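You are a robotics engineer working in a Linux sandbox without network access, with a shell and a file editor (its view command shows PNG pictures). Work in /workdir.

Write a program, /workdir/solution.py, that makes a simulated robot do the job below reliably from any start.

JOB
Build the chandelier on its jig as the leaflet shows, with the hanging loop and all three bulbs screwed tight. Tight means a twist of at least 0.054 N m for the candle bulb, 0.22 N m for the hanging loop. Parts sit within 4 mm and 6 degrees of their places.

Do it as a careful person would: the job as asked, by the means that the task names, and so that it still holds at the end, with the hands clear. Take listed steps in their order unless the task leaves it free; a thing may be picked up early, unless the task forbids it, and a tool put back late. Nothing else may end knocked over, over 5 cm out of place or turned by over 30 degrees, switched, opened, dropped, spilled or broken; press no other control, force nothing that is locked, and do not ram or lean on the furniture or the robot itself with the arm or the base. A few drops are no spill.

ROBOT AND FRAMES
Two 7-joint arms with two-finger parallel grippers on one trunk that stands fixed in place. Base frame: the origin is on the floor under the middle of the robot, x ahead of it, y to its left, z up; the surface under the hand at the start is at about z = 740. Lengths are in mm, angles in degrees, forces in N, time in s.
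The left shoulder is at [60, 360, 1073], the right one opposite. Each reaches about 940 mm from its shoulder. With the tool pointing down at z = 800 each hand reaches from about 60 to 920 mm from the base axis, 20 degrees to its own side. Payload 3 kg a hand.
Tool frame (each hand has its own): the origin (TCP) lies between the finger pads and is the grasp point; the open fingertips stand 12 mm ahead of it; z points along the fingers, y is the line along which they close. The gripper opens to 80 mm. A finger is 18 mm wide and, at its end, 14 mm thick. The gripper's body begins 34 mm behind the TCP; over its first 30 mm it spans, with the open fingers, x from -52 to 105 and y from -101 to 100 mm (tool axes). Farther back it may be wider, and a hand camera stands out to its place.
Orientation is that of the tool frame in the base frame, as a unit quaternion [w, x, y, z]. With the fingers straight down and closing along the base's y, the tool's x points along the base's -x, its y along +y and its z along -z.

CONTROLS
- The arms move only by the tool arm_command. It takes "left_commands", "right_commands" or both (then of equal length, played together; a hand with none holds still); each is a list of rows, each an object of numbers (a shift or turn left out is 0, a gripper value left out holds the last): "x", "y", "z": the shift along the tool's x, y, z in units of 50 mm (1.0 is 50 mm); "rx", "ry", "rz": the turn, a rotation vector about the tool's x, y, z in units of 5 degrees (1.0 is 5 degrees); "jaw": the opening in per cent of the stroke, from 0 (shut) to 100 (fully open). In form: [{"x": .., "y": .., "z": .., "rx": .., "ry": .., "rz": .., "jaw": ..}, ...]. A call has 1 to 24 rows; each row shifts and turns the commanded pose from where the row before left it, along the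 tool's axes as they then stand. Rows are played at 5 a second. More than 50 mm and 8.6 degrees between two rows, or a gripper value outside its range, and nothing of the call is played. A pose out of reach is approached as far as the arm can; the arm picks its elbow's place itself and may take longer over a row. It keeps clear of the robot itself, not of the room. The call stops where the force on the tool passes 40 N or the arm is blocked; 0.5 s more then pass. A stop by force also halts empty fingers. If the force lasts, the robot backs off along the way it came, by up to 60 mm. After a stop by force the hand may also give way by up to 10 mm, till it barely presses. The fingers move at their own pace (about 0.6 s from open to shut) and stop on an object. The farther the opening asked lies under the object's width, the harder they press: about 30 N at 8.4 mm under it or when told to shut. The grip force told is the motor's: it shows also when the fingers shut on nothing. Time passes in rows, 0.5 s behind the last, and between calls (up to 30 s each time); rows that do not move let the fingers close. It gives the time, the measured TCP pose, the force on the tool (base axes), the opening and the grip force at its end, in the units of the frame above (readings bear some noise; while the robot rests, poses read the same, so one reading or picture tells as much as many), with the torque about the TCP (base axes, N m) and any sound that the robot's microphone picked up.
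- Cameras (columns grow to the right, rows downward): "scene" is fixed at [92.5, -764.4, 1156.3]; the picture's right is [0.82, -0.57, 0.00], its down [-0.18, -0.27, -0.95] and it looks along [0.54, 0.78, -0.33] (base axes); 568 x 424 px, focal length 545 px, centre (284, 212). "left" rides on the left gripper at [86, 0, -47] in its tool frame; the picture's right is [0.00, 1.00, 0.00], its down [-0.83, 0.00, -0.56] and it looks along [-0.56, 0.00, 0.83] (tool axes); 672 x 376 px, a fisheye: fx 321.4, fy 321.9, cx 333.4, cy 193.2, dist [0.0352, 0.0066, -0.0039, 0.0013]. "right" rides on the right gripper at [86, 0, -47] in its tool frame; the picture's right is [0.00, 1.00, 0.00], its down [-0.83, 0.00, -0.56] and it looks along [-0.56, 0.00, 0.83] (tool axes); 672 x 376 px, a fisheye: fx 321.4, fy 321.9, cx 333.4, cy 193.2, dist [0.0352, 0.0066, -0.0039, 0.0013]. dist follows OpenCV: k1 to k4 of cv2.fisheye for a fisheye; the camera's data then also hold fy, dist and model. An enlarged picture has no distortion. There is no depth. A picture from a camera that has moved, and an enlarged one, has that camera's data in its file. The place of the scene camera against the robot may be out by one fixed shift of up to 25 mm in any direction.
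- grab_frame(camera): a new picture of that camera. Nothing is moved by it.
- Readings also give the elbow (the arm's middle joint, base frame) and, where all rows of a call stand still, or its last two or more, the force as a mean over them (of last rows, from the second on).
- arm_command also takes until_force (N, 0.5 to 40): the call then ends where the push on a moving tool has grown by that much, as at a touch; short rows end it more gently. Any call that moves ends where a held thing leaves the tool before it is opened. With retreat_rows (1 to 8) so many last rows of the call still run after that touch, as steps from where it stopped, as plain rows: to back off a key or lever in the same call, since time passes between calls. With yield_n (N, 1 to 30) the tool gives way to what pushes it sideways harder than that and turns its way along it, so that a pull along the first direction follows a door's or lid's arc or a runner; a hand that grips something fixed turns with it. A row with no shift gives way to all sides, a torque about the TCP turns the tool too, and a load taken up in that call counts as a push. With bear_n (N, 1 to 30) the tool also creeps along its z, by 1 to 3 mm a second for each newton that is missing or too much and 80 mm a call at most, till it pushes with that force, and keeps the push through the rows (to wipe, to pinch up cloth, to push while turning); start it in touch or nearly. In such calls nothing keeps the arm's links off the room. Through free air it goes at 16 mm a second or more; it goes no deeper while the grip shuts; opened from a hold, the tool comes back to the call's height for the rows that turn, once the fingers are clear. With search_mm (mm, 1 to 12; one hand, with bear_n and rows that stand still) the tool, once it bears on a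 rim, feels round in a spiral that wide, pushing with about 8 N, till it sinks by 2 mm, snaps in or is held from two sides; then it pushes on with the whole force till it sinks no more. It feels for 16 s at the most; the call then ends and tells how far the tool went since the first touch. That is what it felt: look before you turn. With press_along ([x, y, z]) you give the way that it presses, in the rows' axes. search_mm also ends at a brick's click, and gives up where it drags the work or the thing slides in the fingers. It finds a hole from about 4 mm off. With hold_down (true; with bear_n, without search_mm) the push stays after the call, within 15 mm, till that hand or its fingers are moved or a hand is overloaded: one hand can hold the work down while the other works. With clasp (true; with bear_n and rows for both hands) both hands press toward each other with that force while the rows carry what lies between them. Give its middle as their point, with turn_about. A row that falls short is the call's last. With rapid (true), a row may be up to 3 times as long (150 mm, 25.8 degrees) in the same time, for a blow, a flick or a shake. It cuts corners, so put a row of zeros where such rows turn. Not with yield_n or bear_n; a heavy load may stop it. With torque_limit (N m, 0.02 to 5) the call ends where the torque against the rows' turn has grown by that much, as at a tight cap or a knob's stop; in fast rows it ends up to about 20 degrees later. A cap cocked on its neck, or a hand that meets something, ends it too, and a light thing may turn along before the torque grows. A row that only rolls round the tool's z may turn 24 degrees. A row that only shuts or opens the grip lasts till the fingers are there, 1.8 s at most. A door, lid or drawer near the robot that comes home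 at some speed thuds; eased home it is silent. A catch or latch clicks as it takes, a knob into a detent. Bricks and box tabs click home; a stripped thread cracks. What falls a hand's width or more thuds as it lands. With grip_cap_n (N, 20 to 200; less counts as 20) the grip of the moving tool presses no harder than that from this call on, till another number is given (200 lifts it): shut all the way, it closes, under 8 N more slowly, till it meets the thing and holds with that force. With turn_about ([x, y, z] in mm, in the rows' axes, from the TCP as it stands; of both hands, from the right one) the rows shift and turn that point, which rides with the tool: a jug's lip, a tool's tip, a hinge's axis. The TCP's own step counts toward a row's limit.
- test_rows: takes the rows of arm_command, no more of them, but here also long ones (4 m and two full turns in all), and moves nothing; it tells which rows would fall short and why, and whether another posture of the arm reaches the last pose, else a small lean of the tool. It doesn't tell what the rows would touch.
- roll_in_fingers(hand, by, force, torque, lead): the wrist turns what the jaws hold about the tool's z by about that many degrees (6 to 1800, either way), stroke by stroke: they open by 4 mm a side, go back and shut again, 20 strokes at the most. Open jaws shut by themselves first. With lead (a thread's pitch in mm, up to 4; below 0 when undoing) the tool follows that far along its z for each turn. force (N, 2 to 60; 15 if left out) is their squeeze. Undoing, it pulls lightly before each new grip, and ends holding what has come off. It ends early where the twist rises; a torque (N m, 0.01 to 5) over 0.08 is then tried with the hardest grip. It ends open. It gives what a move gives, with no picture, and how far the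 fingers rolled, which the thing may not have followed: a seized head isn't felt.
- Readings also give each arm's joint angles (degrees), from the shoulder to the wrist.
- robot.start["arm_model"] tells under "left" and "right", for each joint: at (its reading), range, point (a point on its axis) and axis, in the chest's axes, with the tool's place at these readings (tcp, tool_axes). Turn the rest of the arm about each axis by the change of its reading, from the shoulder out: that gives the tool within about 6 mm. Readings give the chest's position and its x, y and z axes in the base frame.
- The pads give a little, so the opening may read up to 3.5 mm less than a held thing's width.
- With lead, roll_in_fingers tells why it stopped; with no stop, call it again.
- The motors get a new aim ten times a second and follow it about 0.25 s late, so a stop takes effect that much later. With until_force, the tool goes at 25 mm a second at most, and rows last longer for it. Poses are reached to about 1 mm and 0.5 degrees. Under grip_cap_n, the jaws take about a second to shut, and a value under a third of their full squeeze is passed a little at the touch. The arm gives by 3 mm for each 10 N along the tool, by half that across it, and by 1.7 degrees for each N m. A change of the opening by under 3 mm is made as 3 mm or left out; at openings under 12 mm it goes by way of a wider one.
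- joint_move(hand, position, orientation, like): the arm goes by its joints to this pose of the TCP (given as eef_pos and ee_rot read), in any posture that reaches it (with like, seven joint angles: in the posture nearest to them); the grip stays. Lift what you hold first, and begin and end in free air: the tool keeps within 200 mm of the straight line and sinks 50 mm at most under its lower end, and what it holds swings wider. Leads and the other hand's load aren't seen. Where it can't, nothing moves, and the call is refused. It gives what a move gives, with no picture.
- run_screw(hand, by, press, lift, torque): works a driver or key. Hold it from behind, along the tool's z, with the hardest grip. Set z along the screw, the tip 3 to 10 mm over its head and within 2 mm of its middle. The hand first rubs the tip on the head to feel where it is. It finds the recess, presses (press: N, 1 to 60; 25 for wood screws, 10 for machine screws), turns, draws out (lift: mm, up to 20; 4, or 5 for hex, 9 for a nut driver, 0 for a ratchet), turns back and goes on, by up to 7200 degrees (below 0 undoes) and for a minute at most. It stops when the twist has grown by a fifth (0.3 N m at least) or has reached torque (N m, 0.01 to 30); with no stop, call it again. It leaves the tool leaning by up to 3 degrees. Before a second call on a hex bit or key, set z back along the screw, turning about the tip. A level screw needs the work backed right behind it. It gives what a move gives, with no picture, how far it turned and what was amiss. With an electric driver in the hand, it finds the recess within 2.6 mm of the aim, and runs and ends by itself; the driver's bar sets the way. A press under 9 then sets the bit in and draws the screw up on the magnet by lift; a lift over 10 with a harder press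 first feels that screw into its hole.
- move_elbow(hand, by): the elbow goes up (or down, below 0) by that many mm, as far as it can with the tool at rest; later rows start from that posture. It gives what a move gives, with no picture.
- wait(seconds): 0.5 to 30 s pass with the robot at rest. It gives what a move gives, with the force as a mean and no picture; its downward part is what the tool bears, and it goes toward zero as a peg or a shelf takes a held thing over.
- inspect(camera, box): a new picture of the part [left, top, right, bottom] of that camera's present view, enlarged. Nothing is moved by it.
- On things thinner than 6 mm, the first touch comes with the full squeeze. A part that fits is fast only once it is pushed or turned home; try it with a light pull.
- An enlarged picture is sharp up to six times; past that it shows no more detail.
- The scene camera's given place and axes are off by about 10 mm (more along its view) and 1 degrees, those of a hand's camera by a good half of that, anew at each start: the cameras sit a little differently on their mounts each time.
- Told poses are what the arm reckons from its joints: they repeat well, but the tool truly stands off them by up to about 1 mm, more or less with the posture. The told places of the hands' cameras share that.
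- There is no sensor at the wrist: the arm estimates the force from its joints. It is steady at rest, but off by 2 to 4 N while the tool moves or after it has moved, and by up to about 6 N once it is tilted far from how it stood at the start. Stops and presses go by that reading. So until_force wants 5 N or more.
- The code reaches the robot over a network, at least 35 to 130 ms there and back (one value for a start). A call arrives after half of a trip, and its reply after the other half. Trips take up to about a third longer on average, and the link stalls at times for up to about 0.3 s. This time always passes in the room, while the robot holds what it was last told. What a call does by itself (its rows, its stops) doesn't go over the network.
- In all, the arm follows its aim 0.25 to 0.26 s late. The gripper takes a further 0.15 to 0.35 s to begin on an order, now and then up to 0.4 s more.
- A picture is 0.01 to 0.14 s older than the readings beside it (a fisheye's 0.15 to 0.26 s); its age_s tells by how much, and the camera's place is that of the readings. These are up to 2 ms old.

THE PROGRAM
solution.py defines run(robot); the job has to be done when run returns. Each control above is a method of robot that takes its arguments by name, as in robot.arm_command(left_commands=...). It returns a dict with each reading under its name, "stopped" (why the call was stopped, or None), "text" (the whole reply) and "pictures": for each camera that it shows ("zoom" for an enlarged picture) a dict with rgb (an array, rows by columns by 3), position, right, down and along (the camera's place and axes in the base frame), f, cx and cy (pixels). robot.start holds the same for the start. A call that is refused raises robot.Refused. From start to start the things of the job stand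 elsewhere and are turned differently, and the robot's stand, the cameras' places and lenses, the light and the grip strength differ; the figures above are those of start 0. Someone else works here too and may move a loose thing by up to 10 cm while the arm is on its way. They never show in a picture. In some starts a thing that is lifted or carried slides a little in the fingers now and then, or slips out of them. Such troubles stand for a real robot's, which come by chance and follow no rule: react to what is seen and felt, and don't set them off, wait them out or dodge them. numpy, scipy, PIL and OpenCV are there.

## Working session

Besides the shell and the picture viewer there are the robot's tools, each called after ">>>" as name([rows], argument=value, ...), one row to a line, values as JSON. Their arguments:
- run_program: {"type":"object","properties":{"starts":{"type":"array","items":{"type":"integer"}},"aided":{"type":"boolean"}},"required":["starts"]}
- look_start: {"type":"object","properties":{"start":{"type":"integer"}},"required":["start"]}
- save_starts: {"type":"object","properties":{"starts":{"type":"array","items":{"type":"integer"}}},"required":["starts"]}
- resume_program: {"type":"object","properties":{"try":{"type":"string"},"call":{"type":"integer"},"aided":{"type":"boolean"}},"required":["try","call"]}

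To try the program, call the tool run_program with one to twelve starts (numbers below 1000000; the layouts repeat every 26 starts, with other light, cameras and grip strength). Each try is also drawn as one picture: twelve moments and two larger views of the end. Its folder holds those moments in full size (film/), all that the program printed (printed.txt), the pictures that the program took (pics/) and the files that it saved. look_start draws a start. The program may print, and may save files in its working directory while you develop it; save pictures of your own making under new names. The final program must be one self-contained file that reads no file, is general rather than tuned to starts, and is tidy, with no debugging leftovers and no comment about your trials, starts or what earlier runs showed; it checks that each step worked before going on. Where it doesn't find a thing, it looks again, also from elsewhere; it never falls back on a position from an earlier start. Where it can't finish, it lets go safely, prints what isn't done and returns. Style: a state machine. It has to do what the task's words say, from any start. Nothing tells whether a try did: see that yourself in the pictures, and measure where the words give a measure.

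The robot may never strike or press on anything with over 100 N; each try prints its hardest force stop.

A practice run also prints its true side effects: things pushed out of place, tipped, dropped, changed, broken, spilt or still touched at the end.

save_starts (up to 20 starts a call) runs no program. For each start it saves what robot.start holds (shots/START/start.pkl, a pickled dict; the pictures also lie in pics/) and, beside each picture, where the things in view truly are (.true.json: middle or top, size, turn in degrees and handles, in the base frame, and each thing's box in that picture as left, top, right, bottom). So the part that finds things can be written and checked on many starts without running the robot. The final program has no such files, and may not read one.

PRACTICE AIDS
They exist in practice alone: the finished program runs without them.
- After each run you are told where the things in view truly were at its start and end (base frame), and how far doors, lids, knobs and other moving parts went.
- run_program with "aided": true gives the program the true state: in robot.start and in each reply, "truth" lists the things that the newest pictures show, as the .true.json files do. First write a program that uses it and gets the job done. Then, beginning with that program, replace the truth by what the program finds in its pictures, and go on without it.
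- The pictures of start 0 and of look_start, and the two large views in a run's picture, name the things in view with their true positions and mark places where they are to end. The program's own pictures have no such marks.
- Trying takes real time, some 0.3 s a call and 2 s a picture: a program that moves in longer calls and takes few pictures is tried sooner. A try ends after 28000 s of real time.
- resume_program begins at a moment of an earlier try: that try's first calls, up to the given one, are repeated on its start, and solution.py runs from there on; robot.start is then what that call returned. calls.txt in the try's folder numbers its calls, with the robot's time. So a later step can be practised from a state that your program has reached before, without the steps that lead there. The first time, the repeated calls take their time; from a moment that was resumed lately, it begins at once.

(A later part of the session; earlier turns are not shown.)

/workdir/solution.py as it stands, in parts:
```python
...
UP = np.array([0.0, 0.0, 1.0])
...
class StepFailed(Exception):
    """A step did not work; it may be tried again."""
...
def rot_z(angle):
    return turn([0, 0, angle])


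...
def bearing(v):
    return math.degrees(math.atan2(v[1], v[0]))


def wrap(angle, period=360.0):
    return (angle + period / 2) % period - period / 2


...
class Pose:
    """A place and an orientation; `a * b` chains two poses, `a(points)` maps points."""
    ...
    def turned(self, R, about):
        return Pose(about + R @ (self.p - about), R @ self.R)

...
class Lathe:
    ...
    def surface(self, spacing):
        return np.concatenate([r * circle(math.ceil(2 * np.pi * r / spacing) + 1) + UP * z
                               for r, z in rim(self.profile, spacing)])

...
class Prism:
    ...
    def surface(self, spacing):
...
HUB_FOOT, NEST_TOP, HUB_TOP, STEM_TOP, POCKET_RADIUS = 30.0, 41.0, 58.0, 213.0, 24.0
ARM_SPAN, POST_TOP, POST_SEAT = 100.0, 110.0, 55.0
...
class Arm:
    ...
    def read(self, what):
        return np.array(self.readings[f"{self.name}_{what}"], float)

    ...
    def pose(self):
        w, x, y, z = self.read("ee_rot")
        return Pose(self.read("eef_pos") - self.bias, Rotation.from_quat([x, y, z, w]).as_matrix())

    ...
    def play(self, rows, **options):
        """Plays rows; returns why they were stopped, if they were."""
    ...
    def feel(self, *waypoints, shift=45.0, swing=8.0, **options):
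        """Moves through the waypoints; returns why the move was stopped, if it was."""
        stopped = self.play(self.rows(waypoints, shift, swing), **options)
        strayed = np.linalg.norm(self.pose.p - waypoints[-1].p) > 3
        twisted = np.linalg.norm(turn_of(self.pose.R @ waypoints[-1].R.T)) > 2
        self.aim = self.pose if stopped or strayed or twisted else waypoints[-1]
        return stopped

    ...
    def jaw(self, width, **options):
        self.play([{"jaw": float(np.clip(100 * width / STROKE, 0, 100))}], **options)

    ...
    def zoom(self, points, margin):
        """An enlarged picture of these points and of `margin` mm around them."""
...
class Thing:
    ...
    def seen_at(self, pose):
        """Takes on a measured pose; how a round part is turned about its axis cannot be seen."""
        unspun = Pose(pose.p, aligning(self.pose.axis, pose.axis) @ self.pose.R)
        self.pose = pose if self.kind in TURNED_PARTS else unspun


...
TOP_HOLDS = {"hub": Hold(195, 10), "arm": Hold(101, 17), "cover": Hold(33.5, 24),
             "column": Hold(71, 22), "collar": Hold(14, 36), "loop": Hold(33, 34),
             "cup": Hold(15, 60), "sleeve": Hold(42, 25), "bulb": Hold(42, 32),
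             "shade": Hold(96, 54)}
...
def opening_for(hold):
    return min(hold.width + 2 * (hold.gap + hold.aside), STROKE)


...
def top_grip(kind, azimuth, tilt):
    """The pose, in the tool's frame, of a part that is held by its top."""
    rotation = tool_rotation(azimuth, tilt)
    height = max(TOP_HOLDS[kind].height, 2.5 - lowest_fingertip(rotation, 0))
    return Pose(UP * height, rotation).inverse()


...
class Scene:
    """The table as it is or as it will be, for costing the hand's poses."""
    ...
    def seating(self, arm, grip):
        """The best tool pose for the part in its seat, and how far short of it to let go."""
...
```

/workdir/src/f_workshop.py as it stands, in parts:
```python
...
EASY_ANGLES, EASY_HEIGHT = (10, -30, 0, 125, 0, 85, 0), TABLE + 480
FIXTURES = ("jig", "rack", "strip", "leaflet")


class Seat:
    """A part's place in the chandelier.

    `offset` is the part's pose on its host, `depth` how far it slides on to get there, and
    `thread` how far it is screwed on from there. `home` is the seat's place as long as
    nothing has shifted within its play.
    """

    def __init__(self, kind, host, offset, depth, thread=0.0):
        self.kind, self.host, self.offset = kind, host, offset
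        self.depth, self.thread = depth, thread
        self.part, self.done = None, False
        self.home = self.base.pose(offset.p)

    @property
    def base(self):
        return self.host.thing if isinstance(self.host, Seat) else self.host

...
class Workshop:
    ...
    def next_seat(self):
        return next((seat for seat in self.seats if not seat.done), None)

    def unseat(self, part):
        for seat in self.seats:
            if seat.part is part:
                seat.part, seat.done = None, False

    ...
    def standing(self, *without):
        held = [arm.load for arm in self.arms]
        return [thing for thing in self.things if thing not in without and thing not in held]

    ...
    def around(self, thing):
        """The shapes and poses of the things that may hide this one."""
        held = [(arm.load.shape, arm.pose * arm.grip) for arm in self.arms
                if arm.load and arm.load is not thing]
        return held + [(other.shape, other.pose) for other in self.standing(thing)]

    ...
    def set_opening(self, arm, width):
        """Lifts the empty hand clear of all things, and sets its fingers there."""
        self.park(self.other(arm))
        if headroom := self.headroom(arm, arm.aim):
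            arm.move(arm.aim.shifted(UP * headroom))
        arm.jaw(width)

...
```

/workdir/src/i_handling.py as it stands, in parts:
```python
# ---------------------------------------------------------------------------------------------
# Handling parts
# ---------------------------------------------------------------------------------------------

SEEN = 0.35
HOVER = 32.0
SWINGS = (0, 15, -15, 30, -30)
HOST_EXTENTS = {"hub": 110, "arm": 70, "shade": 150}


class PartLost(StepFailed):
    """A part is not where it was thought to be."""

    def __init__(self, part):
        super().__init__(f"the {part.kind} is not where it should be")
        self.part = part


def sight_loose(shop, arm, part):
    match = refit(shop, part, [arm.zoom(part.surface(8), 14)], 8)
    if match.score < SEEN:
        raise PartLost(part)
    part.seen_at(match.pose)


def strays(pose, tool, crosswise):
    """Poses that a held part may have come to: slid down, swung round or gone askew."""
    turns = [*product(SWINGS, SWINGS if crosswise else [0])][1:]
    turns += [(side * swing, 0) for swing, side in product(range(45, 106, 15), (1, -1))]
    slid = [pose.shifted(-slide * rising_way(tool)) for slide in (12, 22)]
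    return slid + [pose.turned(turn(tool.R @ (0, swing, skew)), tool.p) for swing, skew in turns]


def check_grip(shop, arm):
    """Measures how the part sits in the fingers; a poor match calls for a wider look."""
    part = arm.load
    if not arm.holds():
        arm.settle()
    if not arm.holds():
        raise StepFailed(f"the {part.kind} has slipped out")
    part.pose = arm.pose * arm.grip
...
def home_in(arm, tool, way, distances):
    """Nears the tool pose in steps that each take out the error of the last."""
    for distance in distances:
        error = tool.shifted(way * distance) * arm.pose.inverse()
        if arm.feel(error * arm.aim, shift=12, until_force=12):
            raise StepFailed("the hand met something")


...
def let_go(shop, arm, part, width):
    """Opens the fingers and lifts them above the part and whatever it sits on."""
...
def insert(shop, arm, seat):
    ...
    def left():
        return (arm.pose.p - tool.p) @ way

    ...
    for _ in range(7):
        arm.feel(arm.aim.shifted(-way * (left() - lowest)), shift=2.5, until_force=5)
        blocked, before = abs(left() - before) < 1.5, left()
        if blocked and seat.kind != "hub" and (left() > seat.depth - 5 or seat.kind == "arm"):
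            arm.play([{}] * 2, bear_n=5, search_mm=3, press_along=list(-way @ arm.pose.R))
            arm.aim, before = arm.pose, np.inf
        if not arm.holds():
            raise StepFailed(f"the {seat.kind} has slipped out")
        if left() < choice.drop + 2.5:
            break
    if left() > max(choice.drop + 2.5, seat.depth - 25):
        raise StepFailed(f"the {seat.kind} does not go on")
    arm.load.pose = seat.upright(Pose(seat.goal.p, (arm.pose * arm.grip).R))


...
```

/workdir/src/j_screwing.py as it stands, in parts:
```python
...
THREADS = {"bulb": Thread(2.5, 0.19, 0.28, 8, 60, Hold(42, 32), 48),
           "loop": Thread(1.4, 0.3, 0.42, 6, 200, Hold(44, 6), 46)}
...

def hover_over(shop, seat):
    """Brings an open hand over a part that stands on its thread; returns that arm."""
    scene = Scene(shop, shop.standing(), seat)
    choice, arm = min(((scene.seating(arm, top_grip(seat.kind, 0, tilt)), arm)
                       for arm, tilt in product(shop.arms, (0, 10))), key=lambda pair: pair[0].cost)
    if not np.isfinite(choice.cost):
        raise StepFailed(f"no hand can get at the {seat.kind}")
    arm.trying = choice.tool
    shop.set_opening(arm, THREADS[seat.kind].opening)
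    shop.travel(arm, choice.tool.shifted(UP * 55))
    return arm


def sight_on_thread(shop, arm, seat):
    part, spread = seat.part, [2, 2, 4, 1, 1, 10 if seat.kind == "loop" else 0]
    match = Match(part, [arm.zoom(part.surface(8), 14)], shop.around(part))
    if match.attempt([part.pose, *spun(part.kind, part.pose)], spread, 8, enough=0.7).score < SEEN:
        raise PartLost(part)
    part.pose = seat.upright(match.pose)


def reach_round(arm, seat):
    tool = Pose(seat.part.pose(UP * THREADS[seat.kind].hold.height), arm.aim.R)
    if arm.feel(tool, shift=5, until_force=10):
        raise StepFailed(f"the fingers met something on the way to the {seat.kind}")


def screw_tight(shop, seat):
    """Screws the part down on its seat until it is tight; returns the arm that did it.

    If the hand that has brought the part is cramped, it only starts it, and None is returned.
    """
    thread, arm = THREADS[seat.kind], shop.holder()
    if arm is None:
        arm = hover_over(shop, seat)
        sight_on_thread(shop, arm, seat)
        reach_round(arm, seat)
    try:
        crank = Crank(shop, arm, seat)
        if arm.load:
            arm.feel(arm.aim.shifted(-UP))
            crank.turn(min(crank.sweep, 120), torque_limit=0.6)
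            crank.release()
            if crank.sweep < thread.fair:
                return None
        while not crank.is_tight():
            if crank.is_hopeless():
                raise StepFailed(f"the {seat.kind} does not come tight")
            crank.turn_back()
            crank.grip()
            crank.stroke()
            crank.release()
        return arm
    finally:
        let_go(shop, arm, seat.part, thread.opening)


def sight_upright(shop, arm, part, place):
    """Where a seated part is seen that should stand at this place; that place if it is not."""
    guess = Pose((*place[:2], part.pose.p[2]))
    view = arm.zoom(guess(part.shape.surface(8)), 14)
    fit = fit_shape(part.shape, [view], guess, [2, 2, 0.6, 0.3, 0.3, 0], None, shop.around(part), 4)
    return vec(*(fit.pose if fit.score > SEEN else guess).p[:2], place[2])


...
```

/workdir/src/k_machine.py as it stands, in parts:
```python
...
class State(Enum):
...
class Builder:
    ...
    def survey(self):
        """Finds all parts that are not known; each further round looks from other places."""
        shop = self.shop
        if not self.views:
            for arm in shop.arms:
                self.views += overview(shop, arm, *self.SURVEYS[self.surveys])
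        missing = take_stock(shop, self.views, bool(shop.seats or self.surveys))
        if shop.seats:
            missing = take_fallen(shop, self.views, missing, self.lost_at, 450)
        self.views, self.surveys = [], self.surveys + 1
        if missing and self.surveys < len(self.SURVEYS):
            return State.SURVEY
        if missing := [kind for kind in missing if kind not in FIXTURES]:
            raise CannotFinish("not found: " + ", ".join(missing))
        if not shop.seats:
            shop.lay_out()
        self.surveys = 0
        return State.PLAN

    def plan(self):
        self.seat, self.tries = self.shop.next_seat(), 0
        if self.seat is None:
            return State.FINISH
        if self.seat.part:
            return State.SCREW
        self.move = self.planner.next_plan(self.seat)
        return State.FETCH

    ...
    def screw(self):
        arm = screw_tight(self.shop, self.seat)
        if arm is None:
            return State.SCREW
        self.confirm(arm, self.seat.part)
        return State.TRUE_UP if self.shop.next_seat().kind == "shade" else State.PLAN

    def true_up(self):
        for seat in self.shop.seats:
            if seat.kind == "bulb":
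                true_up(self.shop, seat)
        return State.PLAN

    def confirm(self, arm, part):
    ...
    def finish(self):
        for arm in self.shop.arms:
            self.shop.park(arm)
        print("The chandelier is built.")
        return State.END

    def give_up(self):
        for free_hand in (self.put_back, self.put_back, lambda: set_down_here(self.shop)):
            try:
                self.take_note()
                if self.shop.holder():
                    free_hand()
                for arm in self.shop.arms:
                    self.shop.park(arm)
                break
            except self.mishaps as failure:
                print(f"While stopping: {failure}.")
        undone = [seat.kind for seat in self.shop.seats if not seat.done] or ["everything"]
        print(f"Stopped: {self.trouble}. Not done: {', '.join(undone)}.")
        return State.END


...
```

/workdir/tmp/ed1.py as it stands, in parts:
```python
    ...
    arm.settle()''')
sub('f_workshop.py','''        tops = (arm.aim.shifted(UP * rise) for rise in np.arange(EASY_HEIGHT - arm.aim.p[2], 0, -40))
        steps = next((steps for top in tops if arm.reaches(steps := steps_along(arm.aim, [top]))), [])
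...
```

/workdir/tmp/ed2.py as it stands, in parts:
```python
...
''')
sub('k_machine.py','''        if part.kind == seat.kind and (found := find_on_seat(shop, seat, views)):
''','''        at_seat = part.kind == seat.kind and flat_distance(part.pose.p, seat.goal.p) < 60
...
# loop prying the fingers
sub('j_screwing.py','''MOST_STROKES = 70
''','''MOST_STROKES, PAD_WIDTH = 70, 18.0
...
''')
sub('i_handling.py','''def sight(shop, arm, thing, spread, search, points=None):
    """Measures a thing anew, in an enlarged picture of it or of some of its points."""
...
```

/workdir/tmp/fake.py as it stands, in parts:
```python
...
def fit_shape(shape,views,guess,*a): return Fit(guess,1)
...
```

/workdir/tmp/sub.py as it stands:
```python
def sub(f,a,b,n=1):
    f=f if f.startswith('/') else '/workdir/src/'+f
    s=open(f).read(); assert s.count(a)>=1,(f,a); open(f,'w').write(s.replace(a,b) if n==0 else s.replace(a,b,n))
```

```bash
cd /workdir/tmp; cat > e_true.py <<'EOF'
from sub import sub
import re
s=open('/workdir/src/j_screwing.py').read()
i=s.index('def sight_upright')
open('/workdir/src/j_screwing.py','w').write(s[:i].rstrip('\n')+'\n')
sub('j_screwing.py','''def hover_over(shop, seat):
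    """Brings an open hand over a part that stands on its thread; returns that arm."""
    scene = Scene(shop, shop.standing(), seat)
    choice, arm = min(((scene.seating(arm, top_grip(seat.kind, 0, tilt)), arm)
                       for arm, tilt in product(shop.arms, (0, 10))), key=lambda pair: pair[0].cost)
''','''def hover_over(shop, seat, opening):
    """Brings an open hand over a part that stands on its seat; returns that arm."""
    scene, tilts = Scene(shop, shop.standing(), seat), (0, 10) if seat.thread else (0, 10, 20)
    choice, arm = min(((scene.seating(arm, top_grip(seat.kind, 0, tilt)), arm)
                       for arm, tilt in product(shop.arms, tilts)), key=lambda pair: pair[0].cost)
''')
sub('j_screwing.py','shop.set_opening(arm, THREADS[seat.kind].opening)','shop.set_opening(arm, opening)')
sub('j_screwing.py','''def reach_round(arm, seat):
    tool = Pose(seat.part.pose(UP * THREADS[seat.kind].hold.height), arm.aim.R)
    if arm.feel(tool, shift=5, until_force=10):
        raise StepFailed(f"the fingers met something on the way to the {seat.kind}")
''','''def reach_round(arm, part, hold):
    """Lowers the open fingers round a seated part; returns the tool's pose there."""
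    tool = Pose(part.pose(UP * hold.height), arm.aim.R)
    if arm.feel(tool, shift=5, until_force=10):
        raise StepFailed(f"the fingers met something on the way to the {part.kind}")
    return tool
''')
sub('j_screwing.py','''        arm = hover_over(shop, seat)
        sight_on_thread(shop, arm, seat)
        reach_round(arm, seat)
''','''        arm = hover_over(shop, seat, thread.opening)
        sight_on_thread(shop, arm, seat)
        reach_round(arm, seat.part, thread.hold)
''')
open('/workdir/src/j_truing.py','w').write('''# ---------------------------------------------------------------------------------------------
# Setting the lights true, so that the play of hub, arm, cup and shade does not add up
# ---------------------------------------------------------------------------------------------

ROCKING = (1.8, -1.4, 1.0, -0.6)
SHADE_SLACK = 2.4


def sight_upright(shop, arm, seat, near):
    """Measures a seated part that stands near this place; returns where its middle is."""
    part, guess = seat.part, Pose((*near[:2], seat.home[2]))
    view, frame = arm.zoom(guess(part.shape.surface(8)), 14), Pose(guess(part.shape.middle))
    fit = fit_shape(part.shape, [view], guess, [2, 2, 0.6, 0.3, 0.3, 0], frame, shop.around(part), 5)
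    if fit.score < SEEN + 0.1:
        raise StepFailed(f"the {arm.name} camera does not see the {part.kind} well")
    part.seen_at(fit.pose)
    return fit.pose(part.shape.middle)


def nudge(shop, arm, part, moves):
    """Grips a seated part, and takes it through these small moves from where it stands."""
    hold = TOP_HOLDS[part.kind]
    try:
        tool = reach_round(arm, part, hold)
        home_in(arm, tool, UP, [0])
        arm.jaw(0)
        for move in (*moves, moves[-1]):
            home_in(arm, move * tool, UP, [0])
        part.pose = moves[-1] * part.pose
    finally:
        let_go(shop, arm, part, opening_for(hold))


def true_up_arm(shop, arm, seat):
    """Screwing swings the hub and its arms within their play; this takes an arm back by its bulb.

    At first it is rocked by less and less, which leaves each joint in the middle of its play.
    """
    bulb, pivot = seat.part, seat.base.pose((-ARM_SPAN - POCKET_RADIUS / 2, 0, 0))
    cup = next(each for each in shop.seats if each.kind == "cup" and each.host is seat.host)
    place = sight_upright(shop, arm, cup, bulb.pose.p)
    bulb.pose = Pose((*place[:2], bulb.pose.p[2]), bulb.pose.R)
    error = wrap(bearing(seat.home - pivot) - bearing(place - pivot))
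    rocking = ROCKING if seat.checks == 1 else ()
    if not rocking and abs(error) < 0.3 + 0.15 * seat.checks:
        return False
    moves = [Pose().turned(rot_z(error + angle), pivot) for angle in (*rocking, 0)]
    nudge(shop, arm, bulb, moves)
    cup.part.pose = moves[-1] * cup.part.pose
    return True


def true_up_shade(shop, arm, seat):
    """Pushes a shade that stands too far out toward its place; its cup goes along."""
    error = (seat.home - sight_upright(shop, arm, seat, seat.part.pose.p)) * (1, 1, 0)
    if np.linalg.norm(error) < SHADE_SLACK:
        return False
    nudge(shop, arm, seat.part, [Pose(0.8 * error)])
    return True


def true_up(shop, seat):
    """Checks the place of a bulb or a shade. Moving one of them puts the others in doubt."""
    seat.checks += 1
    arm = hover_over(shop, seat, opening_for(TOP_HOLDS[seat.kind]))
    moved = (true_up_arm if seat.kind == "bulb" else true_up_shade)(shop, arm, seat)
    seat.in_doubt, arm.trying = moved, None
    for each in shop.seats:
        each.in_doubt |= moved and each.kind == seat.kind
''')
sub('f_workshop.py','''        self.part, self.done = None, False
        self.home''','''        self.part, self.done = None, False
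        self.in_doubt, self.checks = kind in ("bulb", "shade"), 0
        self.home''')
sub('f_workshop.py','''    nothing has shifted within its play.
''','''    nothing has shifted within its play, and `in_doubt` says that it may have.
''')
sub('f_workshop.py','''    def unseat(self, part):''','''    def next_check(self):
        """The next seat whose place is in doubt, once all parts of its kind are on."""
        waiting = {seat.kind for seat in self.seats if not seat.done}
        due = [seat for seat in self.seats
               if seat.in_doubt and seat.kind not in waiting and seat.checks < MOST_CHECKS]
        return min(due, key=lambda seat: seat.checks, default=None)

    def unseat(self, part):''')
sub('f_workshop.py','''FIXTURES = ("jig", "rack", "strip", "leaflet")
''','''FIXTURES = ("jig", "rack", "strip", "leaflet")
MOST_CHECKS = 4
''')
sub('k_machine.py','''        self.seat, self.tries = self.shop.next_seat(), 0
        if self.seat is None:
            return State.FINISH
        if self.seat.part:
            return State.SCREW
''','''        self.seat, self.tries = self.shop.next_check() or self.shop.next_seat(), 0
        if self.seat is None:
            return State.FINISH
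        if self.seat.part:
            return State.TRUE_UP if self.seat.done else State.SCREW
''')
sub('k_machine.py','''        return State.TRUE_UP if self.shop.next_seat().kind == "shade" else State.PLAN

    def true_up(self):
        for seat in self.shop.seats:
            if seat.kind == "bulb":
                true_up(self.shop, seat)
        return State.PLAN
''','''        return State.PLAN

    def true_up(self):
        true_up(self.shop, self.seat)
        self.failures = 0
        return State.PLAN
''')
sub('k_machine.py','''        print("The chandelier is built.")
''','''        print("The chandelier is built.")
        if any(seat.in_doubt for seat in self.shop.seats if seat.kind == "shade"):
            print("Not confirmed: that every shade stands true.")
''')
sub('k_machine.py','''        undone = [seat.kind for seat in self.shop.seats if not seat.done] or ["everything"]
        print(f"Stopped: {self.trouble}. Not done: {', '.join(undone)}.")
''','''        undone = ", ".join(seat.kind for seat in self.shop.seats if not seat.done)
        rest = "the last checks" if self.shop.seats else "everything"
        print(f"Stopped: {self.trouble}. Not done: {undone or rest}.")
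''')
sub('i_handling.py','''        if left() < choice.drop + 2.5:
            break
''','''        if left() < choice.drop + (5 if seat.kind == "shade" else 2.5):
            break
''')
EOF
cat sub.py; python3 e_true.py && cd .. && python3 build.py && cd tmp && python3 lint.py x | grep -v "unused local"; awk 'length>100{print FILENAME": "FNR}' ../solution.py; cat fake.py | head -120; cat fk2.py
```

```text
def sub(f,a,b,n=1):
    f=f if f.startswith('/') else '/workdir/src/'+f
    s=open(f).read(); assert s.count(a)>=1,(f,a); open(f,'w').write(s.replace(a,b) if n==0 else s.replace(a,b,n))
2883 lines
unused finish
unused give_up
unused put_aside
unused recover
unused screw
j_truing.py 13 101
../solution.py: 2608
import os
os.environ['OMP_NUM_THREADS']=os.environ['OPENBLAS_NUM_THREADS']='1'
import glob,pickle,time,sys
exec(''.join(open(f).read() for f in sorted(glob.glob('/workdir/src/[a-y]_*.py'))))
np.set_printoptions(suppress=True,precision=1,linewidth=180)
def stock(s):
    T=[Thing(k,Pose(p,R)) for k,p,R in pickle.load(open('/workdir/tmp/stock%d.pkl'%s,'rb'))]
    return T if T[0].kind=='jig' else [Thing('jig',T[0].pose)]+T
class Robot:
    class Refused(Exception): pass
    def __init__(s,n):
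        s.start=pickle.load(open('/workdir/shots/%d/start.pkl'%n,'rb')); st=s.start
        chest=Pose(st['chest position'],np.array(st['chest axes']).T)
        s.L={h:Linkage(st['arm_model'][h],chest) for h in HANDS}
        for L in s.L.values(): L.low[5]=-33
        s.q={h:np.array(st[h+'_joint angles']) for h in HANDS}; s.cmd={h:s.L[h].chain(s.q[h])[0] for h in HANDS}
        s.w={h:80. for h in HANDS}; s.f={h:0. for h in HANDS}; s.calls=Counter(); s.t=0; s.ext={'elbow':(-1e9,''),'q6':(-1e9,''),'q3':(-1e9,''),'link':(-1e9,''),'hop':(-1e9,'')}; s.shop=None; s.state=''; s.rel=None; s.verbose=False
        st.update(s.reply())
    def reply(s,stopped=None):
        r={'time':s.t,'stopped':stopped,'text':''}
        for h in HANDS:
            T,P,A=s.L[h].chain(s.q[h]); x,y,z,w=Rotation.from_matrix(T.R).as_quat()
            r.update({h+'_eef_pos':T.p,h+'_ee_rot':[w,x,y,z],h+'_joint angles':s.q[h],h+'_elbow':P[3],h+'_grip_width':s.w[h],h+'_finger_force':s.f[h],h+'_moment':[0,0,0],h+'_force':[0,0,0]})
        return r
    def note(s,k,v,h):
        if v>s.ext[k][0]: s.ext[k]=(v,'%s/%s/%d'%(s.state,h[0],sum(s.calls.values())))
    def watch(s,h):
        q=s.q[h]; T,P,A=s.L[h].chain(q)
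        if h=='left' and s.shop and s.shop.jig: s.note('elbow',P[3][1]-s.shop.jig.pose.p[1]-590,h)
        s.note('q6',-q[5],h); s.note('q3',abs(q[2]),h)
        if s.rel is not None:
            z=A[4]*np.sign(A[4]@(P[4]-P[3])); y=-A[5]*(1 if h=='left' else -1); F=np.array([np.cross(y,z),y,z])
            pts=Relief.LINK@F+P[4]; s.note('link',(s.rel.over(pts,2.5)-pts[:,2]).max(),h)
    def rowsim(s,h,rows,real):
        q,c,L=s.q[h],s.cmd[h],s.L[h]
        for r in rows:
            g=c*Pose(50*vec(*(r.get(k,0) for k in 'xyz')),turn(5*vec(*(r.get('r'+k,0) for k in 'xyz'))))
            if real and (np.linalg.norm(g.p-c.p)>50.01 or np.linalg.norm(turn_of(g.R@c.R.T))>8.6): raise s.Refused('row too long')
            for p in steps_along(c,[g],25,5):
                q2=L.reaching(q,p)
                if (q2<L.low).any() or (q2>L.high).any() or abs(q2-q).max()>40:
                    if real: s.q[h]=q; s.cmd[h]=L.chain(q)[0]
                    return False
                q=q2
            c=g
            if real:
                s.q[h],s.cmd[h]=q,c; s.t+=0.2; s.watch(h)
                if 'jaw' in r: s.w[h]=r['jaw']*0.8; s.f[h]=0
        return True
    def arm_command(s,left_commands=None,right_commands=None,**k):
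        h='left' if left_commands else 'right'; s.calls['cmd']+=1; s.t+=0.5
        ok=s.rowsim(h,left_commands or right_commands,True)
        if s.verbose: print(sum(s.calls.values()),h,len(left_commands or right_commands),s.cmd[h].p,s.q[h].round(),ok)
        if not ok: print('   fell short',s.state,h,s.q[h])
        return s.reply()
    def test_rows(s,left_commands=None,right_commands=None):
        s.calls['test']+=1
        ok=s.rowsim('left' if left_commands else 'right',left_commands or right_commands,False); s.calls['short']+=not ok
        return {'text':'' if ok else 'fall short'}
    def joint_move(s,hand,position,orientation,like):
        s.calls['joint']+=1; s.t+=1; L=s.L[hand]; w,x,y,z=orientation; g=Pose(position,Rotation.from_quat([x,y,z,w]).as_matrix())
        q=L.reaching(np.array(like),g); mid=L.chain((q+s.q[hand])/2)[0]; s.note('hop',np.linalg.norm(mid.p-(g.p+s.cmd[hand].p)/2),hand)
        s.q[hand],s.cmd[hand]=q,g; s.watch(hand)
        if s.verbose: print(sum(s.calls.values()),hand,'J',g.p,q.round())
        return s.reply()
    def wait(s,seconds): s.calls['wait']+=1; return s.reply()
def shut_on(self,width):
    R=self.robot; R.w[self.name]=width-1; R.f[self.name]=30; self.readings.update(R.reply()); return True
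Arm.shut_on=shut_on
Arm.frame=lambda self:None
def sight_loose(shop,arm,part): pass
def check_grip(shop,arm): arm.load.pose=arm.pose*arm.grip
def fit_shape(shape,views,guess,*a): return Fit(guess,1)
Arm.zoom=lambda *a:None
def sight_on_thread(*a): return True
def sight_offered(giver,taker): pass
def check_seated(shop,arm,seat,part): part.pose=seat.upright(Pose(seat.goal(-UP*seat.thread),part.pose.R))
Crank.is_tight=lambda s:len(s.firm)>=4
def find_jig(shop): shop.set_jig(STOCK[0].pose)
def calibrate(shop,arm):
    n=sum(visit(shop,arm,shop.jig.pose((0,0,110)),320,180+arm.side*a,t) for a,t in CALIBRATION_STANCES); OUT.append('cal%s%d'%(arm.name[0],n)); arm.calibrated=True; return [None]
_ov=overview
def overview(*a):
    f=_ov(*a); OUT.append('ov%d'%len(f)); return f
def take_stock(shop,views,fallen,near=None):
    if not shop.seats: shop.things=STOCK; shop.jig=STOCK[0]
    return []
_unw=Workshop.unwind
def unwind(s,arm): OUT.append('[UNWIND %s %s]'%(arm.name,arm.angles.round())); _unw(s,arm)
Workshop.unwind=unwind
def _wrap(name):
    f=getattr(Builder,name)
    def g(self):
        R=self.shop.arms[0].robot; R.state=name+':'+(self.seat.kind if self.seat else '')
        if R.verbose: print('##',R.state)
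        if name in('recover','give_up'): OUT.append('[%s %d %s %s: %s]'%(name,sum(R.calls.values()),self.failed and self.failed.name,self.seat and self.seat.kind,self.trouble))
        if self.shop.seats: R.rel=Relief(TABLE,[t.surface(2.5) for t in self.shop.standing(self.move.part if self.move else None)])
        r=f(self)
        if name=='plan' and r is State.FETCH:
            p=self.move; tl=round(angle_between(p.tool.axis,-UP))
            OUT.append('(%s%s%d:%d)'%(p.part.kind,p.arm.name[0].upper(),tl,p.cost) if p.spot else '%s%s%s:%d'%(p.part.kind[:3],p.arm.name[0].upper(),tl or '',p.cost))
        return r
    setattr(Builder,name,g)
for _s in State:
    if _s is not State.END: _wrap(_s.name.lower())
def sim(n,verbose=False,change=None):
    global STOCK,OUT
    STOCK=stock(n); OUT=[]; R=Robot(n); R.verbose=verbose; t0=time.time()
    if change: change(STOCK)
    b=Builder(R); R.shop=b.shop; b.run()
    print(n,'jig',STOCK[0].pose.p[:2].round(),'%.0fs'%(time.time()-t0),'t %.0f'%R.t,dict(R.calls),' '.join('%s %.0f %s'%(k,*v) for k,v in R.ext.items()))
    print('    ',' '.join(o for o in OUT if VERB or o[0] in '[(' or o[:3]=='cal' or o[:2]=='ov'),flush=True); return b
VERB='-p' in sys.argv
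if __name__=='__main__':
    for s in sys.argv[1:]:
        if s[0]!='-': sim(int(s),'-v' in sys.argv)
import fake,sys
from fake import *
_w=Workshop.way_to
def way_to(s,arm,goal):
    r=_w(s,arm,goal)
    if r is None:
        print('NOWAY',arm.robot.state,arm.name,arm.aim.p,arm.angles.round(),'goal',goal.p,lean_and_azimuth(arm,goal).round(),'from',lean_and_azimuth(arm,arm.aim,arm.angles[6]).round(),'bend/roll/span',[np.round(x) for x in arm.posture(*stack([goal]))[3:]],arm.strain([goal]))
        other=s.other(arm); n=0
        for way in islice(routes(arm,goal,s.relief(other.pose(other.surface()))),10):
            n+=1; L=arm.linkage; a=arm.angles; steps=steps_along(arm.aim,[*way,goal]); N=len(steps)
            while steps:
                leg=L.leg(a,steps)
                if not leg: break
                a,steps=[*leg,*L.raising(leg[-1])][-1],steps[len(leg):]
            if n<5: print('   route',n,'left',len(steps),'of',N,a.round(),(L.reaching(a,steps[0]).round(),steps[0].p,L.chain(a)[1][3]) if steps else arm.reaches([*way,goal]))
        print('   routes',n)
    return r
Workshop.way_to=way_to
for n in sys.argv[1:]: sim(int(n))
```

```bash
cd /workdir; cat src/j_truing.py; ls; ls src; wc -l src/*.py
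```

```text
# ---------------------------------------------------------------------------------------------
# Setting the lights true, so that the play of hub, arm, cup and shade does not add up
# ---------------------------------------------------------------------------------------------

ROCKING = (1.8, -1.4, 1.0, -0.6)
SHADE_SLACK = 2.4


def sight_upright(shop, arm, seat, near):
    """Measures a seated part that stands near this place; returns where its middle is."""
    part, guess = seat.part, Pose((*near[:2], seat.home[2]))
    view, frame = arm.zoom(guess(part.shape.surface(8)), 14), Pose(guess(part.shape.middle))
    fit = fit_shape(part.shape, [view], guess, [2, 2, 0.6, 0.3, 0.3, 0], frame, shop.around(part), 5)
    if fit.score < SEEN + 0.1:
        raise StepFailed(f"the {arm.name} camera does not see the {part.kind} well")
    part.seen_at(fit.pose)
    return fit.pose(part.shape.middle)


def nudge(shop, arm, part, moves):
    """Grips a seated part, and takes it through these small moves from where it stands."""
    hold = TOP_HOLDS[part.kind]
    try:
        tool = reach_round(arm, part, hold)
        home_in(arm, tool, UP, [0])
        arm.jaw(0)
        for move in (*moves, moves[-1]):
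            home_in(arm, move * tool, UP, [0])
        part.pose = moves[-1] * part.pose
    finally:
        let_go(shop, arm, part, opening_for(hold))


def true_up_arm(shop, arm, seat):
    """Screwing swings the hub and its arms within their play; this takes an arm back by its bulb.

    At first it is rocked by less and less, which leaves each joint in the middle of its play.
    """
    bulb, pivot = seat.part, seat.base.pose((-ARM_SPAN - POCKET_RADIUS / 2, 0, 0))
    cup = next(each for each in shop.seats if each.kind == "cup" and each.host is seat.host)
    place = sight_upright(shop, arm, cup, bulb.pose.p)
    bulb.pose = Pose((*place[:2], bulb.pose.p[2]), bulb.pose.R)
    error = wrap(bearing(seat.home - pivot) - bearing(place - pivot))
    rocking = ROCKING if seat.checks == 1 else ()
    if not rocking and abs(error) < 0.3 + 0.15 * seat.checks:
        return False
    moves = [Pose().turned(rot_z(error + angle), pivot) for angle in (*rocking, 0)]
    nudge(shop, arm, bulb, moves)
    cup.part.pose = moves[-1] * cup.part.pose
    return True


def true_up_shade(shop, arm, seat):
    """Pushes a shade that stands too far out toward its place; its cup goes along."""
    error = (seat.home - sight_upright(shop, arm, seat, seat.part.pose.p)) * (1, 1, 0)
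    if np.linalg.norm(error) < SHADE_SLACK:
        return False
    nudge(shop, arm, seat.part, [Pose(0.8 * error)])
    return True


def true_up(shop, seat):
    """Checks the place of a bulb or a shade. Moving one of them puts the others in doubt."""
    seat.checks += 1
    arm = hover_over(shop, seat, opening_for(TOP_HOLDS[seat.kind]))
    moved = (true_up_arm if seat.kind == "bulb" else true_up_shade)(shop, arm, seat)
    seat.in_doubt, arm.trying = moved, None
    for each in shop.seats:
        each.in_doubt |= moved and each.kind == seat.kind
build.py
pics
runs
shots
solution.py
src
start0
tmp
a_geometry.py
b_shapes.py
c_vision.py
d_arm.py
e_room.py
f_workshop.py
g_calibration.py
g_survey.py
g_tumble.py
h_planning.py
i_handling.py
j_screwing.py
j_truing.py
k_machine.py
   134 src/a_geometry.py
   225 src/b_shapes.py
   283 src/c_vision.py
   300 src/d_arm.py
   124 src/e_room.py
   208 src/f_workshop.py
   146 src/g_calibration.py
   214 src/g_survey.py
    90 src/g_tumble.py
   374 src/h_planning.py
   304 src/i_handling.py
   173 src/j_screwing.py
    69 src/j_truing.py
   216 src/k_machine.py
  2860 total
```

```bash
cd /workdir; cat src/k_machine.py; cat src/f_workshop.py
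```

```text
# ---------------------------------------------------------------------------------------------
# The job
# ---------------------------------------------------------------------------------------------

class State(Enum):
    FIND_JIG = auto()
    CALIBRATE = auto()
    SURVEY = auto()
    PLAN = auto()
    FETCH = auto()
    HAND_OVER = auto()
    PUT_ASIDE = auto()
    INSERT = auto()
    SCREW = auto()
    TRUE_UP = auto()
    RECOVER = auto()
    PUT_BACK = auto()
    SEARCH = auto()
    FINISH = auto()
    GIVE_UP = auto()
    END = auto()


class Builder:
    """The state machine. Each state is the method of its name, which returns the next state."""
    SURVEYS = ((0, 180), (60, 150), (-60, 210))
    MOST_FAILURES, MOST_TRIES = 20, 3

    def __init__(self, robot):
        self.mishaps = (StepFailed, robot.Refused, ValueError, LookupError)
        self.shop = Workshop(robot)
        self.planner = Planner(self.shop)
        self.views = []
        self.seat = self.move = self.origin = self.failed = self.trouble = None
        self.lost = self.lost_at = None
        self.failures = self.tries = self.surveys = 0

    def run(self):
        state = State.FIND_JIG
        while state is not State.END:
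            try:
                state = getattr(self, state.name.lower())()
            except self.mishaps as failure:
                self.failed, self.trouble = state, failure
                self.failures += 1
                state = State.RECOVER if self.failures < self.MOST_FAILURES else State.GIVE_UP
            except CannotFinish as reason:
                self.trouble, state = reason, State.GIVE_UP

    def find_jig(self):
        find_jig(self.shop)
        return State.CALIBRATE

    def calibrate(self):
        for arm in self.shop.arms[::-1]:
            if not arm.calibrated:
                self.views += calibrate(self.shop, arm)
                self.views += overview(self.shop, arm, *self.SURVEYS[0])
        return State.SURVEY

    def survey(self):
        """Finds all parts that are not known; each further round looks from other places."""
        shop = self.shop
        if not self.views:
            for arm in shop.arms:
                self.views += overview(shop, arm, *self.SURVEYS[self.surveys])
        missing = take_stock(shop, self.views, bool(shop.seats or self.surveys))
        if shop.seats:
            missing = take_fallen(shop, self.views, missing, self.lost_at, 450)
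        self.views, self.surveys = [], self.surveys + 1
        if missing and self.surveys < len(self.SURVEYS):
            return State.SURVEY
        if missing := [kind for kind in missing if kind not in FIXTURES]:
            raise CannotFinish("not found: " + ", ".join(missing))
        if not shop.seats:
            shop.lay_out()
        self.surveys = 0
        return State.PLAN

    def plan(self):
        self.seat, self.tries = self.shop.next_check() or self.shop.next_seat(), 0
        if self.seat is None:
            return State.FINISH
        if self.seat.part:
            return State.TRUE_UP if self.seat.done else State.SCREW
        self.move = self.planner.next_plan(self.seat)
        return State.FETCH

    def fetch(self):
        move = self.move
        move.arm.trying, self.origin = move.tool, move.part.pose
        fetch(self.shop, move)
        move.arm.trying = None
        return self.onward()

    def onward(self):
        if self.move.spot:
            return State.PUT_ASIDE
        return State.INSERT if self.shop.holder() is self.move.placer else State.HAND_OVER

    def hand_over(self):
        hand_over(self.shop, self.move.arm, self.move.grip)
        return State.INSERT

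    def put_aside(self):
        put_down(self.shop, self.move.arm, self.move.hold, [self.move.spot], 30)
        return State.PLAN

    def insert(self):
        arm, part, seat = self.move.placer, self.move.part, self.seat
        insert(self.shop, arm, seat)
        if seat.thread:
            seat.part = part
            return State.SCREW
        let_go(self.shop, arm, part, opening_for(TOP_HOLDS[part.kind]))
        self.confirm(arm, part)
        return State.PLAN

    def screw(self):
        arm = screw_tight(self.shop, self.seat)
        if arm is None:
            return State.SCREW
        self.confirm(arm, self.seat.part)
        return State.PLAN

    def true_up(self):
        true_up(self.shop, self.seat)
        self.failures = 0
        return State.PLAN

    def confirm(self, arm, part):
        check_seated(self.shop, arm, self.seat, part)
        self.seat.part, self.seat.done = part, True
        arm.trying, self.failures = None, 0

    def take_note(self):
        """After a failed step: notes what the hands still hold, and what not to try again."""
        self.shop.arms[0].settle()
        if isinstance(self.trouble, PartLost):
            self.lost = self.trouble.part
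        for arm in self.shop.arms:
            arm.aim = arm.pose
            if arm.load and not arm.holds():
                self.lost, arm.load.pose = arm.load, arm.pose * arm.grip
                arm.load = arm.grip = None
            if arm.trying and not self.lost:
                arm.failures.append(arm.trying)
            arm.trying = None

    def recover(self):
        self.take_note()
        if self.lost:
            return State.SEARCH
        if self.shop.holder():
            self.tries += 1
            return self.onward() if self.tries < self.MOST_TRIES else State.PUT_BACK
        if self.failed in (State.FIND_JIG, State.CALIBRATE, State.SURVEY):
            return self.failed
        return State.PLAN

    def put_back(self):
        shop, arm = self.shop, self.shop.holder()
        part, hold, origin = arm.load, self.move.hold, self.origin
        if arm is not self.move.arm:
            hold, origin = TOP_HOLDS[part.kind], Pose(origin(part.shape.middle))
        spots = [spot for _, spot in self.planner.spots(part, origin)]
        if part.kind == "arm" and origin is self.origin and is_upright(origin):
            spots = [origin]
        put_down(shop, arm, hold, spots, 180)
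        return State.PLAN

    def search(self):
        """Looks for a lost part: on its seat, then round where it was last, then everywhere."""
        shop, part, seat = self.shop, self.lost, self.seat
        self.lost_at = place = vec(*part.pose(part.shape.middle)[:2], TABLE)
        if part in shop.things:
            shop.things.remove(part)
        shop.unseat(part)
        views = look_round(shop, place)
        self.lost = None
        at_seat = part.kind == seat.kind and flat_distance(part.pose.p, seat.goal.p) < 60
        if at_seat and (found := find_on_seat(shop, seat, views)):
            shop.things.append(found)
            if seat.thread or seat.bears(found.pose):
                seat.part, seat.done = found, not seat.thread
        check_neighbours(shop, views, place)
        missing = take_fallen(shop, views, take_stock(shop, views, True, place), place, 200)
        return State.SURVEY if missing else State.PLAN

    def finish(self):
        for arm in self.shop.arms:
            self.shop.park(arm)
        print("The chandelier is built.")
        if any(seat.in_doubt for seat in self.shop.seats if seat.kind == "shade"):
            print("Not confirmed: that every shade stands true.")
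        return State.END

    def give_up(self):
        for free_hand in (self.put_back, self.put_back, lambda: set_down_here(self.shop)):
            try:
                self.take_note()
                if self.shop.holder():
                    free_hand()
                for arm in self.shop.arms:
                    self.shop.park(arm)
                break
            except self.mishaps as failure:
                print(f"While stopping: {failure}.")
        undone = ", ".join(seat.kind for seat in self.shop.seats if not seat.done)
        rest = "the last checks" if self.shop.seats else "everything"
        print(f"Stopped: {self.trouble}. Not done: {undone or rest}.")
        return State.END


def run(robot):
    Builder(robot).run()
# ---------------------------------------------------------------------------------------------
# The workshop: what is known of the table, and safe travel over it
# ---------------------------------------------------------------------------------------------

TABLE = 740.0
UNSEEN_HEIGHT, TALLEST_PART = 275.0, 112.0
PARKING_OFFSET, WALL_OFFSET = 470.0, 635.0
EASY_ANGLES, EASY_HEIGHT = (10, -30, 0, 125, 0, 85, 0), TABLE + 480
FIXTURES = ("jig", "rack", "strip", "leaflet")
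MOST_CHECKS = 4


class Seat:
    """A part's place in the chandelier.

    `offset` is the part's pose on its host, `depth` how far it slides on to get there, and
    `thread` how far it is screwed on from there. `home` is the seat's place as long as
    nothing has shifted within its play, and `in_doubt` says that it may have.
    """

    def __init__(self, kind, host, offset, depth, thread=0.0):
        self.kind, self.host, self.offset = kind, host, offset
        self.depth, self.thread = depth, thread
        self.part, self.done = None, False
        self.in_doubt, self.checks = kind in ("bulb", "shade"), 0
        self.home = self.base.pose(offset.p)

    @property
    def base(self):
        return self.host.thing if isinstance(self.host, Seat) else self.host

    @property
    def goal(self):
        goal = self.base.pose * self.offset
        return Pose((*goal.p[:2], self.home[2]), goal.R)

    @property
    def thing(self):
        """The part that sits here, or a likeness of the one to come."""
        return self.part or Thing(self.kind, self.goal)

    def upright(self, pose):
        """The pose, set straight along the seat's axis."""
        return Pose(pose.p, aligning(pose.axis, self.goal.axis) @ pose.R)

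    def bears(self, pose):
        """Whether a part in this pose is all the way down."""
        x, y, z = self.goal.inverse()(pose.p)
        return math.hypot(x, y) < 12 and -3.2 < z + self.thread < (2.5 if self.thread else 3.2)


def leaflet_steps(jig):
    """All seats in the order of the leaflet; of three alike, the farthest comes first."""
    def on_top(kind, host, height, top, thread=0.0):
        return Seat(kind, host, Pose(UP * (height + thread)), top - height - thread, thread)

    hub = Seat("hub", jig, Pose(), NEST_TOP - HUB_FOOT)
    outward = Pose((POCKET_RADIUS + ARM_SPAN, 0, 22.5))
    arms = [Seat("arm", hub, Pose(R=rot_z(yaw)) * outward, 20) for yaw in (0, 120, 240)]
    arms.sort(key=lambda seat: -seat.goal.p[0])
    stem = [on_top(kind, hub, height, STEM_TOP)
            for kind, height in (("cover", 72), ("column", 102), ("collar", 177))]
    loop = on_top("loop", hub, 200, STEM_TOP, 9.3)
    cups = [on_top("cup", arm, POST_SEAT, POST_TOP) for arm in arms]
    sleeves = [on_top("sleeve", arm, POST_SEAT + 4, POST_TOP) for arm in arms]
    bulbs = [on_top("bulb", arm, 99, POST_TOP, 8) for arm in arms]
    shades = [on_top("shade", cup, 3.5, 109) for cup in cups]
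    return [hub, *arms, *stem, loop, *cups, *sleeves, *bulbs, *shades]


class Workshop:
    def __init__(self, robot):
        readings = dict(robot.start)
        self.arms = [Arm(robot, name, readings) for name in HANDS]
        self.things, self.seats = [], []
        self.jig = self.area = None
        self.floor = TABLE + UNSEEN_HEIGHT

    def set_jig(self, pose):
        self.jig = Thing("jig", pose)
        self.things = [self.jig, Thing("hub", pose)]
        left, right = self.arms
        wall = max(left.shoulder[1] + 125, pose.p[1] + WALL_OFFSET)
        left.lane = (self.parking(right).p[1] + 125, wall)
        left.linkage.wall = wall - ELBOW_ROOM
        right.lane = (-np.inf, self.parking(left).p[1] - 125)

    def lay_out(self):
        """Sets what follows from the survey: the seats and the table's extent."""
        self.seats = leaflet_steps(self.jig)
        self.seats[0].part, self.seats[0].done = self.of_kind("hub")[0], True
        self.floor = TABLE + TALLEST_PART
        places = np.array([thing.pose.p[:2] for thing in self.things])
        self.area = np.c_[places.min(0) + 25, places.max(0) - 25]

    def other(self, arm):
        return self.arms[1 - self.arms.index(arm)]

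    def holder(self):
        return next((arm for arm in self.arms if arm.load), None)

    def next_seat(self):
        return next((seat for seat in self.seats if not seat.done), None)

    def next_check(self):
        """The next seat whose place is in doubt, once all parts of its kind are on."""
        waiting = {seat.kind for seat in self.seats if not seat.done}
        due = [seat for seat in self.seats
               if seat.in_doubt and seat.kind not in waiting and seat.checks < MOST_CHECKS]
        return min(due, key=lambda seat: seat.checks, default=None)

    def unseat(self, part):
        for seat in self.seats:
            if seat.part is part:
                seat.part, seat.done = None, False

    def of_kind(self, kind):
        return [thing for thing in self.things if thing.kind == kind]

    def standing(self, *without):
        held = [arm.load for arm in self.arms]
        return [thing for thing in self.things if thing not in without and thing not in held]

    def loose(self):
        seated = [seat.part for seat in self.seats]
        return [thing for thing in self.standing(*seated) if thing.kind not in FIXTURES]

    def movable(self):
        """The loose parts, and the hub as long as it bears nothing."""
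        seated = [seat.part for seat in self.seats if seat.part]
        return self.loose() + (seated if len(seated) == 1 else [])

    def around(self, thing):
        """The shapes and poses of the things that may hide this one."""
        held = [(arm.load.shape, arm.pose * arm.grip) for arm in self.arms
                if arm.load and arm.load is not thing]
        return held + [(other.shape, other.pose) for other in self.standing(thing)]

    def is_bare(self, places):
        """Whether no known thing takes up the table at these places."""
        clouds = [thing.surface(2.5) for thing in self.standing()]
        low = [cloud if thing.kind == "leaflet" else cloud[cloud[:, 2] < TABLE + 20]
               for thing, cloud in zip(self.standing(), clouds)]
        return Relief(TABLE, low).over(places, 2.5) < TABLE

    def relief(self, *extra):
        return Relief(self.floor, [*(thing.surface(2.5) for thing in self.standing()), *extra])

    def headroom(self, arm, pose):
        """How far the hand has to stay above this pose to be well clear of all things."""
        return max(0.0, self.relief().lifts(arm, [pose], arm.surface(), 22)[0])

    def parking(self, arm):
        aside = self.jig.pose.p[1] + PARKING_OFFSET * arm.side if self.jig else 300 * arm.side
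        return Pose((400, aside, TABLE + 340), tool_rotation(180))

    def park(self, arm):
        if not arm.parked:
            self.fly(arm, self.parking(arm))
            arm.parked = True

    def set_opening(self, arm, width):
        """Lifts the empty hand clear of all things, and sets its fingers there."""
        self.park(self.other(arm))
        if headroom := self.headroom(arm, arm.aim):
            arm.move(arm.aim.shifted(UP * headroom))
        arm.jaw(width)

    def travel(self, arm, goal):
        """Takes the hand over all things to the goal, with the other hand out of the way."""
        self.park(self.other(arm))
        self.fly(arm, goal)

    def way_to(self, arm, goal):
        """The steps of a way that the arm can follow, and that ends straight above the goal."""
        other = self.other(arm)
        for way in islice(routes(arm, goal, self.relief(other.pose(other.surface()))), 10):
            steps, descent = steps_along(arm.aim, way), steps_along(way[-1], [goal])
            angles = arm.linkage.follows(arm.angles, steps)
            if angles is not None and arm.linkage.follows(angles, descent) is not None:
                if arm.reaches([*way, goal]):
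                    return steps
        return None

    def unwind(self, arm):
        """Takes an arm that is cramped straight up, and from there to an easy posture."""
        rises = np.arange(EASY_HEIGHT - arm.aim.p[2], 0, -40)
        ways = (steps_along(arm.aim, [arm.aim.shifted(UP * rise)]) for rise in rises)
        steps = next(filter(arm.reaches, ways), [])
        arm.follow(steps[:len(arm.linkage.leg(arm.angles, steps))])
        postures = list(np.linspace(arm.angles, EASY_ANGLES, 40))
        poses = [arm.linkage.chain(angles)[0] for angles in postures]
        if self.relief().lifts(arm, poses, arm.surface(), 14).max() < 0:
            with suppress(arm.robot.Refused):
                arm.move_joints(postures)

    def fly(self, arm, goal):
        steps = self.way_to(arm, goal)
        if steps is None and not arm.parked and np.isfinite(arm.strain([goal])[0]):
            self.unwind(arm)
            steps = self.way_to(arm, goal)
        if steps is None:
            arm.failures.append(goal)
            raise StepFailed(f"no way for the {arm.name} arm")
        arm.parked = False
        arm.follow(steps)
        near = goal.shifted(UP * min(70, steps[-1].p[2] - goal.p[2]))
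        arm.move(near, *(near.toward(goal, share) for share in (0.4, 0.7, 0.9, 1, 1)))
```

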